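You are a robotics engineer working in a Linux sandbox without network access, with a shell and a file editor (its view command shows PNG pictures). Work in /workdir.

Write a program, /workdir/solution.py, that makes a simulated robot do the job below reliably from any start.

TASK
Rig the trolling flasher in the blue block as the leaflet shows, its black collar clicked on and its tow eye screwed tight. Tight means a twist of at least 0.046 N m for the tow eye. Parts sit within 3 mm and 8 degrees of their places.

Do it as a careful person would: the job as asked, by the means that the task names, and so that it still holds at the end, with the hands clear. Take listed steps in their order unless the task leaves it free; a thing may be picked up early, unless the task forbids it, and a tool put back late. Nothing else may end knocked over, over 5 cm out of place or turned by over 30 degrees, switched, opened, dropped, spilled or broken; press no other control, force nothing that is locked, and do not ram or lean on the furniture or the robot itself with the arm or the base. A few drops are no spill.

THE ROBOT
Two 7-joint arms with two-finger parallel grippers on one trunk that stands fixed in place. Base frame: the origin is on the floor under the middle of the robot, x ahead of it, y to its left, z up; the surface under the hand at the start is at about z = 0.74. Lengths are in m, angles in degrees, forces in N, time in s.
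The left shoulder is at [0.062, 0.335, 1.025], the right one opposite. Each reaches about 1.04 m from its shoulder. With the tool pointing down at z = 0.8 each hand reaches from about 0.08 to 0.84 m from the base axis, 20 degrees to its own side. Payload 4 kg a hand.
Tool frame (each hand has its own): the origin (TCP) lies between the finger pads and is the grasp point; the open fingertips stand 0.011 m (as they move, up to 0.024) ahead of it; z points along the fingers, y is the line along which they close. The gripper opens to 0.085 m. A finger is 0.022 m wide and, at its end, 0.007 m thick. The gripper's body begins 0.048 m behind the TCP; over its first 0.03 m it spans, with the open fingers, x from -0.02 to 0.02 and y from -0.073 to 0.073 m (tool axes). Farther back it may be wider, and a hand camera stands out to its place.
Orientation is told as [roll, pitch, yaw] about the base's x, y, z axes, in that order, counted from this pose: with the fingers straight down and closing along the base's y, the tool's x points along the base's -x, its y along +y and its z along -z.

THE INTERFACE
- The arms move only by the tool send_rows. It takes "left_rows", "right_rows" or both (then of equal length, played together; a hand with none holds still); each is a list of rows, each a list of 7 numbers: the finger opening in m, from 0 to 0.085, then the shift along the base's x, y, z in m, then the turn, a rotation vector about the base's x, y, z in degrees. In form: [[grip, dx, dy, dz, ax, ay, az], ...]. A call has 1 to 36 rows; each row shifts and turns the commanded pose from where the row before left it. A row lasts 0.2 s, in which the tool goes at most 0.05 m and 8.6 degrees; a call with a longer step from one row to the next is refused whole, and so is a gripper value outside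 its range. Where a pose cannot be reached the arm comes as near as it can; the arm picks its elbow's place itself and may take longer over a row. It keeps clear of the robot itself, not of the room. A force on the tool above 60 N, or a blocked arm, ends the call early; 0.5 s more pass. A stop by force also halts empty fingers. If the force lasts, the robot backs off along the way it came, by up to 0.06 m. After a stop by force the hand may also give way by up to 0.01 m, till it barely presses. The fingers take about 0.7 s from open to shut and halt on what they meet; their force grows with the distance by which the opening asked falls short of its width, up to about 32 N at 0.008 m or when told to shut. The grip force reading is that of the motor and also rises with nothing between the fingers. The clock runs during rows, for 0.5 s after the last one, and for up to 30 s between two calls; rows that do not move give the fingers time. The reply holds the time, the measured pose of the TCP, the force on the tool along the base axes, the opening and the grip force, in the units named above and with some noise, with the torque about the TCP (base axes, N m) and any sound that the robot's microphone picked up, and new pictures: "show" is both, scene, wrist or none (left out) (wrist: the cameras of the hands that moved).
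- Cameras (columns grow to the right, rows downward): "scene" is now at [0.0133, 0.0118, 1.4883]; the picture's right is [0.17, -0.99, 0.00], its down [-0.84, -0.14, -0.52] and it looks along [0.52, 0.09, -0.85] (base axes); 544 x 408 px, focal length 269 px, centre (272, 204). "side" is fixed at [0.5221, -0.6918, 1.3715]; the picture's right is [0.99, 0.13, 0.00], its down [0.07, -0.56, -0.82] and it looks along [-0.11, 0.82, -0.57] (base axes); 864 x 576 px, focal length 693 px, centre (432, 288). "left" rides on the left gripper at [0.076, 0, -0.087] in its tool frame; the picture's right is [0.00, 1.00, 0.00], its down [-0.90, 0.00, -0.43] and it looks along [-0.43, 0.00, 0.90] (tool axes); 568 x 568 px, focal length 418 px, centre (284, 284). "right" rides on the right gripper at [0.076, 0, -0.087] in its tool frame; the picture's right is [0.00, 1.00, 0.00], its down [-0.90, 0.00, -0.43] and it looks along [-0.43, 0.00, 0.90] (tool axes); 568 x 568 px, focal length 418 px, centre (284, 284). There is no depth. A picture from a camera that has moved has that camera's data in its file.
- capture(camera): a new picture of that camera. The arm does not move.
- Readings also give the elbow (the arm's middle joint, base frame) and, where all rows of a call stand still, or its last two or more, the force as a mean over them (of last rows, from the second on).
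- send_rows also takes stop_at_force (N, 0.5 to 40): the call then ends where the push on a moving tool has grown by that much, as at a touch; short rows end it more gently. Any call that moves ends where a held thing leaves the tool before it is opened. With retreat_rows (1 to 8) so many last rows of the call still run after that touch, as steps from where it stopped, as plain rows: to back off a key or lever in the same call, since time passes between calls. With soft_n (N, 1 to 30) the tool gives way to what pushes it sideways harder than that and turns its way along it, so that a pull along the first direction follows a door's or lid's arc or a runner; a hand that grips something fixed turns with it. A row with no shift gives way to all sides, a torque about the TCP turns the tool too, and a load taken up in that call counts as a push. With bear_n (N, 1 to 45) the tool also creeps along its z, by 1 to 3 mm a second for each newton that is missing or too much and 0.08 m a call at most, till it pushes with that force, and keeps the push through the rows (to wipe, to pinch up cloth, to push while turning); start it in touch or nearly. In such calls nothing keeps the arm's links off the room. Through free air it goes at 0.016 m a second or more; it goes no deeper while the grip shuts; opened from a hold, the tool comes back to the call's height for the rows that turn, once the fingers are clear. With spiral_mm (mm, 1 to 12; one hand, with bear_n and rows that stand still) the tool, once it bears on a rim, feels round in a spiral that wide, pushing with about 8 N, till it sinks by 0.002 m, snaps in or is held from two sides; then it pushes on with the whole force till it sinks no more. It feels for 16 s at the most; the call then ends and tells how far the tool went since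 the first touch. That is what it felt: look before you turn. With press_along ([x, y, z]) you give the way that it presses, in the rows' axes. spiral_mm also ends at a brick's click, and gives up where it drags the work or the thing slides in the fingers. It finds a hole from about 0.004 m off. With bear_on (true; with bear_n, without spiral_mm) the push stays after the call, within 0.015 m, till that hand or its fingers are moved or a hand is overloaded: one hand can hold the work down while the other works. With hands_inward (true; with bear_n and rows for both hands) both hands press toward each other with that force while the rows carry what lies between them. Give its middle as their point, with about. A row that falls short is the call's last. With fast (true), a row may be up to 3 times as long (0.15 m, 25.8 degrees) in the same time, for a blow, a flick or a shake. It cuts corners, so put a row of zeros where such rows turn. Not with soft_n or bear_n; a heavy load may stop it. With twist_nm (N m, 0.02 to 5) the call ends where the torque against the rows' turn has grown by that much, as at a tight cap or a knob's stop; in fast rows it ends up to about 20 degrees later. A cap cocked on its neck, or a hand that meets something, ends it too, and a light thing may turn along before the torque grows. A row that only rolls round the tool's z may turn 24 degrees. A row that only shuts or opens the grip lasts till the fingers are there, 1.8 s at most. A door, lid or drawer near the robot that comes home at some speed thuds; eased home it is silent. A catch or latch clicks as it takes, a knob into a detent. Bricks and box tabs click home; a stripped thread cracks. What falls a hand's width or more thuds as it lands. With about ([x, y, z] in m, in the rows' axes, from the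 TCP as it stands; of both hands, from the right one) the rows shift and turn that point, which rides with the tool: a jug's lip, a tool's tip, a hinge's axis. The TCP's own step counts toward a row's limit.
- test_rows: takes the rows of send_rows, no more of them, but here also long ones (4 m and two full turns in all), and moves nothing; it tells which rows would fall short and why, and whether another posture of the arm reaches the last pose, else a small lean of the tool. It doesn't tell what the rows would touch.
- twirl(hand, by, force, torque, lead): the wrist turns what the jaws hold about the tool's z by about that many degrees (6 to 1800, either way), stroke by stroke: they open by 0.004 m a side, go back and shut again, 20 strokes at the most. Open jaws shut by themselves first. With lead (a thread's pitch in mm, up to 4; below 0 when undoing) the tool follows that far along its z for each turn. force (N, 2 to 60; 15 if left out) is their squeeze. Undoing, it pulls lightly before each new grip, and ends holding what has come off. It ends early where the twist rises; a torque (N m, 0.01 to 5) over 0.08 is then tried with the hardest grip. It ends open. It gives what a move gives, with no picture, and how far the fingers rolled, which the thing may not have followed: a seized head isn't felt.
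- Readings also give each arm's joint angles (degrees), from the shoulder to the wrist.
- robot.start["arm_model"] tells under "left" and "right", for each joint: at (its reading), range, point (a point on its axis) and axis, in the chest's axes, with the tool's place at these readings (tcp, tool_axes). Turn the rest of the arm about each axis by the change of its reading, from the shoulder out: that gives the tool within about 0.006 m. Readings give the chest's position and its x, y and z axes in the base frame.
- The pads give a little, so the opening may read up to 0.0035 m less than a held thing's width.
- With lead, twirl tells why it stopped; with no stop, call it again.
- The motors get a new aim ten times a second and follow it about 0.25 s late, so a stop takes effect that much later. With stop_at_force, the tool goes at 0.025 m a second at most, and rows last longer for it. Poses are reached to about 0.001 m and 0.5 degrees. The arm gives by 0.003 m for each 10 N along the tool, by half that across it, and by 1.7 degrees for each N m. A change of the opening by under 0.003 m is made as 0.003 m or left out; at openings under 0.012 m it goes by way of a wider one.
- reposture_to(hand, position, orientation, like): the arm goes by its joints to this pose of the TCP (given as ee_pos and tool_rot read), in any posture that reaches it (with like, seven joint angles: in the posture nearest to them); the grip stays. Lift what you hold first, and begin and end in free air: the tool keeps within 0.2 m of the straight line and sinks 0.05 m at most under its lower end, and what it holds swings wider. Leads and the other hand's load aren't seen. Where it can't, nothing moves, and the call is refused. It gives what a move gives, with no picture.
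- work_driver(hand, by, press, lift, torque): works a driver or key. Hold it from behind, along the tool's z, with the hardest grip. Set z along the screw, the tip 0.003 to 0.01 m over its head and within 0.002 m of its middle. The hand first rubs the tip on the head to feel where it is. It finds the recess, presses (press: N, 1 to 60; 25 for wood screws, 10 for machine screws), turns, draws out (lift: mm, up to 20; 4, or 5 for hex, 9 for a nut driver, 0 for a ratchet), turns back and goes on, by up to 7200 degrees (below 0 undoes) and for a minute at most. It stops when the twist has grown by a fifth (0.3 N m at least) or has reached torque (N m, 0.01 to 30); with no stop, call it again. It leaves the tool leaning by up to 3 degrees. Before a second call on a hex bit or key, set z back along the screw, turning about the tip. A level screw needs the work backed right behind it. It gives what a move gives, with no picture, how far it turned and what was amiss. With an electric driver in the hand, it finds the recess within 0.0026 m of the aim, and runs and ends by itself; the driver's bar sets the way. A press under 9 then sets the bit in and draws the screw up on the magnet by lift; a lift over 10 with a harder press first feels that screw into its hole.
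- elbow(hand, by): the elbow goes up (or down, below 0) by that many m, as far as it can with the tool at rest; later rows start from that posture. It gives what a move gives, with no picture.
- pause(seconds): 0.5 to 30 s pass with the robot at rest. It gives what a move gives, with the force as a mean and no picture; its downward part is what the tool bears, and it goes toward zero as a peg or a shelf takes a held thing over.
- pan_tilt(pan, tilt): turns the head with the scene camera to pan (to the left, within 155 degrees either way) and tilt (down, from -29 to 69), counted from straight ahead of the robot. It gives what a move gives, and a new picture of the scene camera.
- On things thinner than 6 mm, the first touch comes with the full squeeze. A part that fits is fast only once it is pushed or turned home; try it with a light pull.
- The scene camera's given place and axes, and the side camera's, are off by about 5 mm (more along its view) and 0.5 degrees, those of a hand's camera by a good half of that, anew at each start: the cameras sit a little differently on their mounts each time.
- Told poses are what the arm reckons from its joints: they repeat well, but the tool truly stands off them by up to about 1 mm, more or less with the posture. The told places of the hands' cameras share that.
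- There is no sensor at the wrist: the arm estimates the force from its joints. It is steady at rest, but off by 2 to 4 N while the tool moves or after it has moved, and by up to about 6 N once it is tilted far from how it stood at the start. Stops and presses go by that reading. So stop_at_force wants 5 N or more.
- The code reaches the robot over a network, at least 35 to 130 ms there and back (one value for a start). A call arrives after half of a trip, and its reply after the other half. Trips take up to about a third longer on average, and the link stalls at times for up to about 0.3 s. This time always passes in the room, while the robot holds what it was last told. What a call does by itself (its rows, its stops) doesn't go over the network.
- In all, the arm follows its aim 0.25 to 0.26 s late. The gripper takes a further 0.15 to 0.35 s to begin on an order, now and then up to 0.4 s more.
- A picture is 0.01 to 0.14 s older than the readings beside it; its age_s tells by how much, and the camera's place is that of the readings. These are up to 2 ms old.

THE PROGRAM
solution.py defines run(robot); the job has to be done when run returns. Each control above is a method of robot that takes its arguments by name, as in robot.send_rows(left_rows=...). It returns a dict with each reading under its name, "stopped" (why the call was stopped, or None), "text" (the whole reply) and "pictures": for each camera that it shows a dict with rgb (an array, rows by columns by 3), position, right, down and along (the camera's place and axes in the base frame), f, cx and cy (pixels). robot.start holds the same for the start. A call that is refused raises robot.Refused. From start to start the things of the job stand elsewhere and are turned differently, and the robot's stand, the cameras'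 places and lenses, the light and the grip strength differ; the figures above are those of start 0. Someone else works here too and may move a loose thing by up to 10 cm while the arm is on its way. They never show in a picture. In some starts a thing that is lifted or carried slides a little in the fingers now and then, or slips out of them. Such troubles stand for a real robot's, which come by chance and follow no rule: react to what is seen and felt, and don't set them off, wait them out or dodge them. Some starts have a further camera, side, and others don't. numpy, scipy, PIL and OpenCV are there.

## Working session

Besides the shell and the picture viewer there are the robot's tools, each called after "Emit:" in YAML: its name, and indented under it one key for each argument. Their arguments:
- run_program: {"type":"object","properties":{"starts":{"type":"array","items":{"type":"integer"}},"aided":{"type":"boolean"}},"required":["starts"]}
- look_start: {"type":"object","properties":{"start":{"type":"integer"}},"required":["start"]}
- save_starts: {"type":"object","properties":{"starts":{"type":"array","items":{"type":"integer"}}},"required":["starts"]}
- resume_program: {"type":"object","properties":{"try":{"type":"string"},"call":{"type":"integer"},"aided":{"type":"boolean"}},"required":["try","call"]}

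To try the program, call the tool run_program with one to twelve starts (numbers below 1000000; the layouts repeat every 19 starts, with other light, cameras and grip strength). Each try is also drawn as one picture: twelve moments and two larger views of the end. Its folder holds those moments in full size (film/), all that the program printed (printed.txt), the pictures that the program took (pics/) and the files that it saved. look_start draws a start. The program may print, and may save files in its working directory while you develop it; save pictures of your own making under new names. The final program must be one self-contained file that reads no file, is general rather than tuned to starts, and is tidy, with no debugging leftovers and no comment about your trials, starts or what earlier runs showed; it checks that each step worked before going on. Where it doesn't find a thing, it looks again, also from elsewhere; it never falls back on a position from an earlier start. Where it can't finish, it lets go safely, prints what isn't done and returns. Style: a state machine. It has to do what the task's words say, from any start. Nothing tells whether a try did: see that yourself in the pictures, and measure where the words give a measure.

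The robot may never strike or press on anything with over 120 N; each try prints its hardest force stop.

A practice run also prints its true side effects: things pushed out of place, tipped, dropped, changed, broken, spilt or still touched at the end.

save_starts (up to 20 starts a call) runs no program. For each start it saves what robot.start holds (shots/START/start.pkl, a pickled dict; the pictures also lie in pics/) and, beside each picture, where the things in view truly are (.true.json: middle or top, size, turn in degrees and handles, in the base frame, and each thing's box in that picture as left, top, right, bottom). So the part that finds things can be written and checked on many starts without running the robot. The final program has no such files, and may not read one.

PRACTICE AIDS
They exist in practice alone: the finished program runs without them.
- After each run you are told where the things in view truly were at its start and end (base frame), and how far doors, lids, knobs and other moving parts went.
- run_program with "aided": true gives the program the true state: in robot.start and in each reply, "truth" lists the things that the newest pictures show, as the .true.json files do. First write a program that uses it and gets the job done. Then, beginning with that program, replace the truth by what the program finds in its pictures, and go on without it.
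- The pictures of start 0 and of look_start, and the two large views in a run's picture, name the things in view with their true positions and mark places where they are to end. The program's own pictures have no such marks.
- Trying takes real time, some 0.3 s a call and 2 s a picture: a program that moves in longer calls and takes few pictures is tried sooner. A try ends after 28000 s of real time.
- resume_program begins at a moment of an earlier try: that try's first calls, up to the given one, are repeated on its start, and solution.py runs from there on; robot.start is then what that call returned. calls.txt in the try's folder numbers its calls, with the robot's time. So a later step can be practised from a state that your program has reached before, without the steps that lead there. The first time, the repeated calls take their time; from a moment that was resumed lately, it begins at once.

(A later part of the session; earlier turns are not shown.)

```bash
cd /workdir && wc -l src/*.py && ls dev
```

```text
   150 src/a_geom.py
   332 src/b_arm.py
   359 src/c_shapes.py
   195 src/d_world.py
   320 src/e2_survey.py
   173 src/e_motion.py
   128 src/f_grasp.py
  1134 src/g_job.py
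  2791 total
bak
bench0.st
bench1.st
bench10.st
bench11.st
bench12.st
bench13.st
bench14.st
bench15.st
bench16.st
bench17.st
bench18.st
bench2.st
bench3.st
bench4.st
bench5.st
bench6.st
bench7.st
bench8.st
bench9.st
brief.py
collect.py
d20.py
d21.py
d23.py
d24.py
d25.py
d27.py
dbg.py
drive.py
drop43.st
drop44.st
drop46.st
drop48.st
drop49.st
drop51.st
drop53.st
drop56.st
e1.py
e2.py
e3.py
e4.py
e5.py
e6.py
e7.py
ends.py
env.py
kd.py
kin.py
kinflat.py
kinhem.py
kinlib.py
kinsim.py
lib0.py
mont.py
mv.py
replan.py
seq.py
show.py
strip.py
sub.py
tcarry.py
tclose.py
teye.py
teye2.py
tflat.py
tgrasp.py
theld.py
theld_new.py
tlean.py
tops.py
tplumb.py
tplumb2.py
tr.py
tresurvey.py
tri.py
trotor.py
trotor2.py
trotor3.py
tstar.py
tsurvey.py
v0.py
```

```bash
cd /workdir && sed -n 1,520p src/g_job.py
```

```text
# ---------------------------------------------------------------- the job

ORDER = ["shaft", "keel weight", "green bead", "star bush", "disc star", "collar", "red bead", "leaf carrier",
         "core tube", "leaf", "leaf", "leaf", "leaf", "leaf hood", "red bead", "nose cone", "green bead", "tow eye"]
TAB_DEPTH = 18.5 * MM
LEAF_SEAT = np.array([22, 0, 3]) * MM
OVERHANG = 14 * MM  # of a flat part's middle, when it leans off the board
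CRAMPED = 0.1  # from the shaft, where the hand has no room once the star is on
EDGY = 0.065  # from the board's near edge, where a part that falls may go off the table
TRIES = 7  # for each step
TIGHT = 0.07  # N m; 0.046 are asked for
PITCH = 0.7  # mm
PLUMB = 1.9 * MM  # the lean at the hood that leaves the tow eye within 3 mm of its place
PLAIN = 0.22  # how plainly a picture has to show a part on the rig
SLOTTED = 0.5  # the share of a leaf's outline that has to show in its slot


class Rigger(Mover):
    """The job as a state machine: each state does one thing, checks it, and returns the next state."""

    def __init__(self, robot):
        super().__init__(robot)
        self.part = self.grasp = self.arm = None
        self.block = self.shaft = self.side = None
        self.sweeps = self.troubles = self.handlings = self.lean = self.past_plumb = 0
        self.clicked = self.felt = self.square = self.plumb = False
        self.misleading, self.useless, self.trails = [], [], {}

    @property
    def setbacks(self):
        """What breaks off a step: a failed check, a refused call, or a picture with nothing to measure."""
        return Trouble, self.robot.Refused, ValueError, cv2.error

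    def run(self):
        state = self.get_bearings
        while state:
            try:
                state = state()
            except self.setbacks as trouble:
                print("Step %d: %s." % (len(self.rig) + 1, trouble))
                self.troubles += 1
                state = self.recover if self.troubles < TRIES else self.finish
            checkpoint(self, state)

    @property
    def rig(self):
        return self.bench.rig if self.bench else []

    def rigged(self, shape):
        return [thing for thing in self.rig if thing.shape is shape]

    # ------------------------------------------------------------ looking round

    def get_bearings(self):
        """Finds how the cameras sit on the hands, and the board."""
        pictures = self.robot.start["pictures"]
        for arm in self.arms:
            arm.mount = find_mount(pictures[arm.name])
        return self.place_board(pictures["scene"])

    def look_for_board(self):
        """Looks for the board once more, with the arms out of the way and the head turned elsewhere."""
        for arm in self.arms:
            self.park(arm)
        return self.place_board(self.robot.pan_tilt(pan=8 * (-1) ** self.troubles, tilt=56)["pictures"]["scene"])

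    def place_board(self, picture):
        """Till the board is surveyed, all that is low over it counts as taken."""
        self.bench = Bench(find_board(fixed_view(picture)))
        self.bench.fixtures = [Body(BOARD, self.bench.board.shifted(UP * 0.18))]
        return self.survey

    def survey(self):
        """Finds all the parts that are not yet on the rig; if one is missing, with a second set of pictures."""
        if self.arm and self.arm.load:
            return self.place()
        views = []
        for _ in range(2):
            views += self.sweep(self.sweeps)
            self.sweeps += 1
            if views and self.find_things(views):
                break
        return self.next_part

    def find_things(self, views):
        """Puts what the pictures show on the bench, and tells whether that is all and beyond doubt."""
        first, bench = self.block is None, self.bench
        if first:
            board = best_move(BOARD, bench.board, views, shifts(*LEVEL * 0.03))
            bench = Bench(fit(BOARD, board, views, [0.01, 0.01, 0.0001], [0.01, 0.01, 2])[0])
        search = Search(bench, views, bench.board([0.06, 0, 0]), np.array([0.3, 0.56]), 2 * MM, self.misleading)
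        search.explain(*bench.rig, *[Body(STAR_ROUND, star.pose) for star in self.rigged(STAR)])
        search.explain(*[body for body in bench.fixtures if body.shape in (LEAFLET, STANDS[LEAFLET])])
        bench.loose = [thing for thing in bench.loose if self.still_there(search, thing)]
        search.explain(*bench.loose)
        needed, complete = ORDER[len(bench.rig):] + ["leaflet", "block"] * first, True
        for kind in KINDS.values():
            for _ in range(needed.count(kind.name) - sum(thing.kind is kind for thing in bench.loose)):
                thing, quality = search.find_anywhere(kind) if first else self.find_lost(search, kind)
                note("survey", thing, None, quality, views if kind.shape is EYE or not first else [])
                complete &= quality > kind.sure
                if quality > (1 if first else 0.6) * kind.sure:
                    (bench.loose if kind.name in ORDER else bench.fixtures).append(thing)
                    search.explain(thing)
                    if first and kind.shape in STANDS and thing.stands:
                        bench.fixtures.append(Body(STANDS[kind.shape], thing.pose))
                        search.explain(bench.fixtures[-1])
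            if kind.shape is LEAFLET:
                search.explain_room()
        blocks = [body for body in bench.fixtures if body.shape is BLOCK]
        if blocks and (complete or self.sweeps > 1):
            self.bench, self.block = bench, blocks[0]
        return complete

    @staticmethod
    def still_there(search, thing):
        quality, pose = search.rate(thing.kind, thing.pose)
        note("kept", thing, None, quality, [])
        thing.measured = False
        return quality > thing.kind.sure and norm(pose(thing.shape.middle) - thing.middle) < 0.006

    def stands(self, shape):
        return [body for body in self.bench.fixtures if body.shape is STANDS[shape]]

    def free_stands(self, shape):
        loads = [arm.load for arm in self.arms]
        taken = [thing.pose.p for thing in self.bench.loose if thing.perched and thing not in loads]
        return [stand for stand in self.stands(shape) if all(norm(place - stand.pose.p) > 0.015 for place in taken)]

    def miss(self, thing, last):
        """Takes a thing off the bench. Unless it rolls, it will be near the way from there to where it was missed."""
        self.bench.forget(thing)
        trail = np.linspace(thing.middle, last(thing.shape.middle), 6)
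        self.trails[thing.kind] = np.r_[trail, self.trails.get(thing.kind, trail[:0])]

    def find_lost(self, search, kind):
        """A part that is not where it was, and how well it fits the pictures. A leaf may be back in the rack."""
        search.trail = self.trails.get(kind) if kind.perch else None
        options = [search.find_anywhere(kind, fallen=True)]
        for stand in self.free_stands(LEAF) if kind.shape is LEAF else ():
            quality, pose = search.rate(kind, stand.pose)
            options.append((Thing(kind, pose), quality))
        return max(options, key=lambda option: option[1])

    def find_again(self, thing, views):
        """A closer measure of a thing that should be in these pictures; None if it is not."""
        kind, prior = thing.kind, thing.pose
        if thing.perched:
            axes = prior.R if kind.shape is SHAFT else swing(prior.axis, UP) @ prior.R
            on_stand = kind.shape.resting(axes, thing.middle, BOARD_Z + kind.perch)
            rough = best_move(kind.shape, on_stand, views, shifts(*LEVEL * 0.006))
            pose, quality = fit(kind.shape, rough, views, [0.003, 0.003, 0.0002], [1, 1, 4], pivot=UP * kind.hold)
        elif kind.shape is SHAFT:
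            pose, quality = fit_fallen_shaft(prior, views)
        else:
            search = Search(self.bench, views, thing.middle, kind.shape.radius + 0.02, MM)
            search.explain(*[body for body in self.bench.bodies(thing)
                             if body.cloud[:, 2].max() > thing.middle[2] + 0.015 or not kind.perch])
            found, quality = search.find(kind, thing.fallen, [prior])
            pose = found.pose
            if kind.shape is LEAF:
                pose = read_leaf(pose, views)
        note("located", Thing(kind, pose), prior, quality, views)
        return pose if quality > 0.47 else None

    # ------------------------------------------------------------ choosing and taking

    def next_part(self):
        """Picks the part that is due. Before the star makes the rig wide, what lies close round it is cleared away."""
        if len(self.rig) == len(ORDER):
            return self.check_rig
        loose = sorted(self.bench.loose, key=lambda thing: self.from_block(thing.middle) * (-1 if thing.perched else 1))
        due = [thing for thing in loose if self.is_due(thing)]
        if not due:
            raise Trouble("the %s is not to be seen" % ORDER[len(self.rig)])
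        if due[0].shape is STAR and self.troubles < 3:
            due = [thing for thing in loose if self.from_block(thing.middle) < CRAMPED and not thing.kind.perch] or due
        self.part = due[self.troubles // 3 % len(due)]
        return self.approach

    def is_due(self, thing):
        return thing.kind.name == ORDER[len(self.rig)]

    def from_block(self, point):
        return norm((point - self.block.pose.p)[:2])

    def strain(self, arm, pose):
        """How awkward a pose is for an arm."""
        wrist = arm.chain.wrist(pose)
        az, tilt = hand_angles(pose.R)
        askew = abs(wrap(az - azimuth(wrist)))
        straight = max(0, 30 - askew) / 10 * (tilt > 40)
        crossed = max(0, -(wrist + arm.chain.shoulder)[1] * np.sign(arm.chain.shoulder[1]) - 0.03) / 0.05
        return (max(0, askew - 70) / (20 if tilt > 25 else 50) + straight + crossed + max(0, norm(wrist) - 0.63) / 0.02
                + max(0, 0.36 - norm(wrist)) / 0.02 + max(0, 0.2 - (wrist + arm.chain.shoulder)[0]) / 0.03)

    def effort(self, arm, pose):
        """The strain of a pose, and the bother of turning the hand to it or of changing hands."""
        return self.strain(arm, pose) + (angle_between(pose.R, arm.aim.R) / 90 if arm is self.arm else 3)

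    def grasps(self, part):
        """The arms and grasps that can take a part, the best first; once it is measured, rather those at hand.

        A fallen leaf that cannot be brought to the rack may still be taken, to be laid down elsewhere.
        """
        bench = self.bench
        cloud, options = np.concatenate([bench.cloud(self.part), bench.rim_near(part)]), []
        for grasp in grasps_of(part, bench.floor(part.middle)):
            pose = grasp.pose @ grasp.tool
            if bench.headroom(pose, hand_boxes(grasp.opening)) < (0.8 if part.flat else -0.5) * MM:
                continue
            for grasp.opening, bother in ((grasp.opening, 0), (grasp.width + 0.006, 12)):
                boxes = hand_boxes(grasp.opening)
                gap = min(bench.room(pose.shifted(grasp.way_off * z), boxes, cloud)
                          for z in (0, 0.012, 0.025, 0.045, 0.07))
                if gap > 1.0 * MM:
                    cost = grasp.cost + bother + max(0, 0.012 - gap) / 0.002 + max(0, 0.004 - gap) / 0.0005
                    options += [(cost + self.effort(arm, pose) - 3 * self.at_hand(arm, pose), arm, grasp)
                                for arm in self.arms]
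                    break
        spare = []
        for _, arm, grasp in sorted(options, key=lambda option: option[0]):
            pose = grasp.pose @ grasp.tool
            if self.leads_on(arm, grasp):
                if self.reaches(arm, pose.shifted(grasp.way_off * 0.08), pose):
                    yield arm, grasp
            elif part.flat:
                spare.append((arm, grasp, pose))
        yield from ((arm, grasp) for arm, grasp, pose in spare
                    if self.reaches(arm, pose.shifted(grasp.way_off * 0.08), pose))

    def at_hand(self, arm, pose):
        return self.part.measured and arm is self.arm and angle_between(pose.R, arm.aim.R) < 20

    def leads_on(self, arm, grasp):
        """Whether the arm can go on with a grasp: to a stand, to the block, or to the shaft from straight above."""
        if not grasp.final:
            return not self.part.flat or any(self.ways_back(arm, grasp.tool.inverse(), grasp.width))
        if self.part.shape is SHAFT:
            return any(self.reaches(arm, *poses) for poses in self.ways_to_block(arm, grasp.tool.inverse()))
        if self.part.shape not in (EYE, LEAF):
            return True
        return norm(arm.chain.wrist(Pose(self.shaft.pose(UP * (SHAFT.height + 0.04)), hand(0, 0)))) < 0.715

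    def approach(self):
        """Goes over the part and measures it closely; if that calls for another grasp, goes there anew."""
        part = self.part
        self.handlings += 1
        if self.handlings % 20 == 0:
            raise Trouble("the %s does not come to lie as it should" % part.kind.name)
        for arm, grasp in itertools.islice(self.grasps(part), 20):
            if self.at_hand(arm, grasp.pose @ grasp.tool):
                self.grasp = grasp
                return self.take
            if self.inspect(arm, grasp.pose @ grasp.tool, grasp.pose(grasp.spot)):
                return self.approach
        for aside in (0, 0.045, 0.08) * (not part.measured):
            spot = part.middle + UP * 0.015 + aside * heading(azimuth(part.middle - self.block.pose.p))
            views = [(arm, Pose(spot, hand(az, tilt)))
                     for arm in self.arms for az in range(-180, 180, 30) for tilt in (10, 40)]
            for arm, pose in sorted(views, key=lambda view: self.effort(*view) + lean(-view[1].axis) / 20):
                if self.inspect(arm, pose, part.middle):
                    return self.approach
        if part.measured and not part.perched and self.bench.inset(part.middle) > -0.02 * part.flat:
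            return self.slide_part
        raise Trouble("there is no way to take the %s" % part.kind.name)

    def looks_over(self, pose, lowest):
        """Openings, each with two poses over the hand's pose, in which it is clear and its camera sees the part."""
        cloud, narrow = self.bench.cloud(), min(OPEN, 2 * self.part.shape.radius + 0.02)
        pairs = ((OPEN, 0.028, -0.02), (narrow, 0.04, 0), (narrow, -0.04, 0), (narrow, 0, 0))
        for rise, (opening, first, second) in itertools.product(lowest + np.arange(0, 0.1, 0.02), pairs):
            looks = [pose.shifted(UP * (rise + z) + side * pose.R[:, 1]) for z, side in ((0.03, first), (0.01, second))]
            path, boxes = spread([*looks, pose.shifted(UP * (rise + 0.01))]), hand_boxes(opening)
            if all(self.bench.room(each, boxes, cloud) > 0.005 for each in path):
                yield opening, looks

    def inspect(self, arm, pose, spot):
        """Measures the part from two places over a pose of the hand, and tells whether the arm got there."""
        part = self.part
        lowest = max(0.02, part.cloud[:, 2].max() - spot[2] + 0.012)
        for arm.grip, looks in itertools.islice(self.looks_over(pose, lowest), 3):
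            if self.reaches(arm, *looks, pose):
                if arm.grip < arm.opening - 0.005:
                    arm.move(rest=3)
                if self.go(arm, looks[0], [looks[1], pose]):
                    break
        else:
            return False
        self.arm = arm
        pose = self.find_again(part, [arm.look(), arm.look(looks[1])])
        if not pose:
            self.miss(part, part.pose)
            self.misleading.append(part.middle)
            raise Trouble("the %s is not where it was" % part.kind.name)
        for stand in self.stands(part.shape) if part.perched else ():
            if norm(stand.pose.p - part.pose.p) < 0.015:
                stand.pose = pose
        part.measured, part.pose = norm(pose(part.shape.middle) - part.middle) < 0.012, pose
        return True

    def take(self):
        arm, part, grasp = self.arm, self.part, self.grasp
        part.pose = grasp.pose
        pose, up = part.pose @ grasp.tool, grasp.way_off
        arm.grip = grasp.opening
        arm.move(pose.shifted(up * (arm.aim.p[2] - pose.p[2])), rest=2)
        arm.settle(pose.shifted(up * (0.026 if part.flat else 0.016)), grasp.pinch, rise=6 * MM)
        arrived = arm.slide(up * ((pose.p - arm.pose.p) @ up), step=0.003, stop_at_force=10)
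        if not arrived and arm.pose.p[2] > pose.p[2] + 2.5 * MM:
            raise Trouble("the fingers met something beside the %s" % part.kind.name)
        arm.set_grip(0.0, rest=3)
        log(arm, "shut", pose)
        leeway = 0.003 if grasp.final or part.flat else 0.0075
        if not max(-0.004, -grasp.width / 2) < arm.opening - grasp.width < leeway:
            arm.set_grip(max(arm.opening + 0.006, grasp.opening), rest=3)
            raise Trouble("the %s is not between the fingers" % part.kind.name)
        held = arm.pose.inverse() @ part.pose
        arm.load, arm.held, arm.width = part, held.shifted([0, -held(grasp.spot)[1], 0]), arm.opening
        self.check_hold([arm.look(*self.way_up(up), step=0.012)])
        return self.place()

    def way_up(self, up):
        """The poses that lift the held part. One from near the table's edge is drawn in over the board as it rises."""
        arm, board = self.arm, self.bench.board
        loosened, risen = arm.aim.shifted(up * 0.01), arm.aim.shifted(UP * 0.028)
        for inward in np.arange(min(0.08, EDGY - self.bench.half[0] - board.local(self.part.middle)[0]), 0.01, -0.02):
            path = [loosened, risen, risen.shifted(board.R @ [inward, 0, 0.017])]
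            if self.clear(arm, spread(path[1:]), 0.003) and self.roomy(arm, arm.chain.follow(arm.joints, spread(path))):
                log(arm, "inward %.0f" % (inward / MM))
                return path
        return loosened, arm.aim.shifted(up * 0.045)

    def place(self):
        """The state that puts the held part in its place, or down if it is not yet due or needs another grip."""
        if not (self.grasp.final and self.is_due(self.part)):
            return self.lay_aside()
        return {SHAFT: self.stand_shaft, LEAF: self.slot_leaf, EYE: self.start_eye}.get(self.part.shape, self.thread)

    def check_hold(self, views):
        """Measures how the part sits between the fingers, where it may have slid."""
        arm, shape, spot = self.arm, self.part.shape, self.grasp.spot
        if self.part.kind.perch:
            return
        views, prior = [view.in_hand() for view in views], arm.held
        arm.held, share = fit(shape, prior, views, [0.001, 0.0003, 0.001], [1, 3, 1], reaches=(5, 3, 2, 2), pivot=spot)
        across = np.cross([0, 1, 0], unit(prior(spot) - arm.mount.p))
        slid = best_move(shape, prior, views, np.array([[*across * 0.005, 0, 0, 0], [0, 0, 0, 0, 0.35, 0]]), spot)
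        slid, slid_share = fit(shape, slid, views, [0.002, 0.0003, 0.002], [1, 5, 1], reaches=(5, 3, 2, 2), pivot=spot)
        note("slid", Thing(self.part.kind, slid), prior, slid_share, [])
        if slid_share > share + 0.08:
            arm.held = slid
        note("held", Thing(self.part.kind, arm.held), prior, share, views)

    def check_rim_hold(self, view):
        """Measures how a leaf sits when held by its rim: it can slide along itself and swing about the pads."""
        arm, views = self.arm, [view.in_hand(self.arm.held)]
        rough = best_move(LEAF, Pose(), views, np.array([[0, 0, 0.008, 0, 0, 0], [0, 0, 0, 0.3, 0, 0]]))
        arm.held = arm.held @ fit(LEAF, rough, views, [0.0003, 0.0003, 0.002], [4, 1, 1])[0]
        note("held", Thing(self.part.kind, arm.held), None, 0, [view.in_hand()])

    def let_go(self, pose):
        """Opens the fingers on the part where it now stands."""
        arm = self.arm
        arm.load, arm.lost, self.part.pose, self.part.measured = None, None, pose, False
        arm.set_grip(spread_for(arm.width), rest=3)

    def free_spots(self, least=0.02):
        """Bare places on the board, with the gap that the part would leave there to the nearest thing."""
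        grid = np.mgrid[-1:1.01:0.1, -1:1.01:0.05].reshape(2, -1).T * (self.bench.half - 0.035)
        spots, cloud = self.bench.board(np.c_[grid, np.zeros(len(grid))]), self.bench.cloud(self.part)
        gaps = cKDTree(cloud[:, :2]).query(spots[:, :2])[0] - self.part.shape.radius
        return [(spot, gap) for spot, gap in zip(spots, gaps) if gap > least and self.from_block(spot) > 1.4 * CRAMPED]

    def set_down(self):
        """Puts a part on a bare spot: upright if the hand can turn it so, else on its side. A leaf is laid flat."""
        arm, part = self.arm, self.part
        boxes, cloud = hand_boxes(spread_for(arm.width)), self.bench.cloud(part)
        _, over_origin, stands = landing(part.kind, arm.held, arm.width)
        options = []
        for spot, gap in self.free_spots():
            for az in azimuth(spot - arm.chain.shoulder) + np.array([0, 50, -50, 90, -90]):
                pose = Pose(at_height(spot, BOARD_Z), spin(az)) @ over_origin
                cost = self.effort(arm, pose) + max(0, 0.06 - gap) / 0.008 + abs(spot[1] - self.bench.board.p[1]) / 0.15
                options.append((cost + max(0, 0.06 - self.bench.inset(spot)) / 0.02, pose))
        for _, pose in sorted(options, key=lambda option: option[0])[:600]:
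            if min(self.bench.room(pose.shifted(UP * z), boxes, cloud) for z in (0, 0.03, 0.06)) > 0.012:
                if self.reaches(arm, pose.shifted(UP * 0.08), pose) and self.go(arm, pose.shifted(UP * 0.03), [pose]):
                    break
        else:
            raise Trouble("there is no room to set the %s down" % part.kind.name)
        arm.move(pose.shifted(UP * 0.008), step=0.01)
        self.lower(0.009, step=0.001, force=6)
        log(arm, "set down", pose)
        landed = arm.pose @ arm.held
        axes = swing(landed.axis, UP) @ landed.R if stands else landed.R
        self.let_go(part.shape.resting(axes, landed(part.shape.middle), BOARD_Z))
        part.fallen = True
        if part.shape is LEAF and arm.width < 0.01:
            arm.slide(0.012 * arm.aim.R[:, 1], step=0.003)
        arm.slide(UP * (part.shape.height + 0.02), step=0.012)
        return self.approach if self.is_due(part) else self.next_part

    def ways_back(self, arm, held, width):
        """The places on the free stands to which the arm can bring a part that it holds so, the easiest first.

        There are none for a fallen leaf that is held by its faces: it was too steep to tell which way round it is.
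        """
        shape, boxes, cloud, options = self.part.shape, hand_boxes(spread_for(width)), self.bench.cloud(self.part), []
        stands = [] if self.part.flat and width < 0.01 else self.free_stands(shape)
        for stand, angle in itertools.product(stands, range(0, 360, 30 if shape is STAR else 180)):
            place = stand.pose @ Pose(R=spin(angle))
            goal = place @ held.inverse()
            gap = self.bench.headroom(goal, boxes)
            gap = min([gap] + [self.bench.room(goal.shifted(UP * z), boxes, cloud)
                               for z in (0, 0.025, 0.05) if gap > 0])
            if gap > 3 * MM:
                options.append((self.strain(arm, goal) + max(0, 0.015 - gap) / 0.003, place, goal))
        for _, place, goal in sorted(options, key=lambda option: option[0]):
            if self.reaches(arm, goal.shifted(UP * 0.08), goal):
                yield place

    def put_back(self):
        """Puts a leaf, the star or the shaft on its stand, from where it can be taken with the right grip."""
        arm, part = self.arm, self.part
        for place in self.ways_back(arm, arm.held, arm.width):
            goal = place @ arm.held.inverse()
            if self.go(arm, goal.shifted(UP * 0.04), [goal]):
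                break
        else:
            return self.set_down
        if not self.grasp.final:
            self.check_rim_hold(arm.look())
        if part.shape is not LEAF:
            arm.settle(place.shifted(UP * 0.014) @ arm.held.inverse(), arm.held.p, rise=6 * MM)
            self.lower(0.015, step=0.0012, force=6)
            log(arm, "back")
        elif not self.sink_leaf(place):
            raise Trouble("the leaf does not go into the rack")
        self.let_go(place)
        part.fallen = part.shape is not LEAF
        arm.slide(UP * 0.03 - (0.03 * arm.aim.axis if part.shape is LEAF else 0), step=0.008)
        return self.approach

    def lower(self, distance, down=-UP, step=0.0015, force=7):
        """Lowers the held part till it meets something, and tells where its foot is then."""
        self.arm.slide(down * distance, step=step, stop_at_force=force)
        return self.arm.pose(self.arm.held.p)

    def count_in(self):
        """Takes the part as done."""
        self.bench.forget(self.part)
        self.rig.append(self.part)
        self.troubles, self.handlings, self.misleading, self.useless = 0, 0, [], []
        return self.next_part

    # ------------------------------------------------------------ a part that lies flat or is hemmed in

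    def edge_places(self):
        """Turns and shifts after which a flat part leans off the board, a leaf with its foot down; the nearest first.

        The board's near edge is left out, as the table ends close behind it.
        """
        part, bench, options = self.part, self.bench, []
        for point in bench.rim[3::7]:
            out = bench.outward(point)
            angle = wrap(out - azimuth(-part.pose.axis)) if part.shape is LEAF else wrap(out - part.pose.yaw, 90)
            shift = (point + OVERHANG * heading(out) - part.middle) * [1, 1, 0]
            if norm(shift) < 0.006:
                self.useless.append(point)
            if abs(wrap(out - bench.board.yaw)) < 135 and bench.inset(point - 0.05 * heading(out)) > 0.049:
                options.append((norm(shift) / 0.05 + abs(angle) / 30, point, (angle, shift)))
        for _, point, goal in sorted(options, key=lambda option: option[0]):
            slid = slide_path(part.middle, goal, goal)[-1] @ part.pose
            there = Thing(part.kind, bench.settled(part.shape, slid), True)
            if self.untried(point) and cKDTree(bench.cloud(part)).query(there.cloud)[0].min() > 0.012:
                if any(self.leads_on(*best) for best in itertools.islice(self.grasps(there), 1)):
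                    yield goal

    def untried(self, place):
        return all(norm(place - each) > 0.035 for each in self.useless)

    def slides(self):
        """Turns and shifts that bring the part on, the best first.

        A flat one goes over the edge once it lies square before it, and else to a bare spot on the way there;
        it turns only while it travels. Failing that, a part goes away from what hems it in.
        """
        part, cloud, rim = self.part, self.bench.cloud(self.part), self.part.cloud
        low = part.middle[2] + 2.5 * MM if part.flat else rim[:, 2].min() - 3 * MM
        plan, beside = Plan(part.shape, part.pose), cloud[(cloud[:, 2] > low) & (cloud[:, 2] < rim[:, 2].max() + 0.012)]

        def gaps(start, end):
            return np.array([plan.outside(move.local(beside)).min(initial=0.03)
                             for move in slide_path(part.middle, start, end, 0.008)])

        def free(start, end):
            gap = gaps(start, end)
            return np.all(gap > np.minimum(gap[0] - 2 * MM + 0.2 * MM * np.arange(len(gap)), 4 * MM))

        here, options = (0, np.zeros(3)), []
        spots = [spot for spot, _ in self.free_spots(-0.02)[::2] if self.untried(spot)]
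        for goal in itertools.islice(self.edge_places(), 8 * (part.flat and np.ptp(rim[:, 2]) < 0.03)):
            if abs(goal[0]) < 18 and norm(goal[1]) < 0.12 and free(here, goal):
                yield goal
            for spot, share in itertools.product(spots, (1, 0)):
                shift = (spot - part.middle) * [1, 1, 0]
                angle = share * np.clip(goal[0], -norm(shift) / MM, norm(shift) / MM)
                cost = norm(shift) / 0.1 + max(0, norm(goal[1] - shift) - 0.07) / 0.03 + abs(goal[0] - angle) / 15
                options.append((cost, (angle, shift), goal))
        vias = (via for _, via, goal in sorted(options, key=lambda option: option[0])
                if free(here, via) and free(via, goal))
        yield from itertools.islice(vias, 100)
        for nudge in sorted([(0, shift) for shift in circle(36) * 0.05], key=lambda nudge: -gaps(here, nudge).mean()):
            if self.bench.inset(part.middle + nudge[1]) > 0.025 and self.untried(part.middle + nudge[1]):
                if gaps(here, nudge).min() > gaps(here, here)[0] - 3 * MM or free(here, nudge):
                    yield nudge
```

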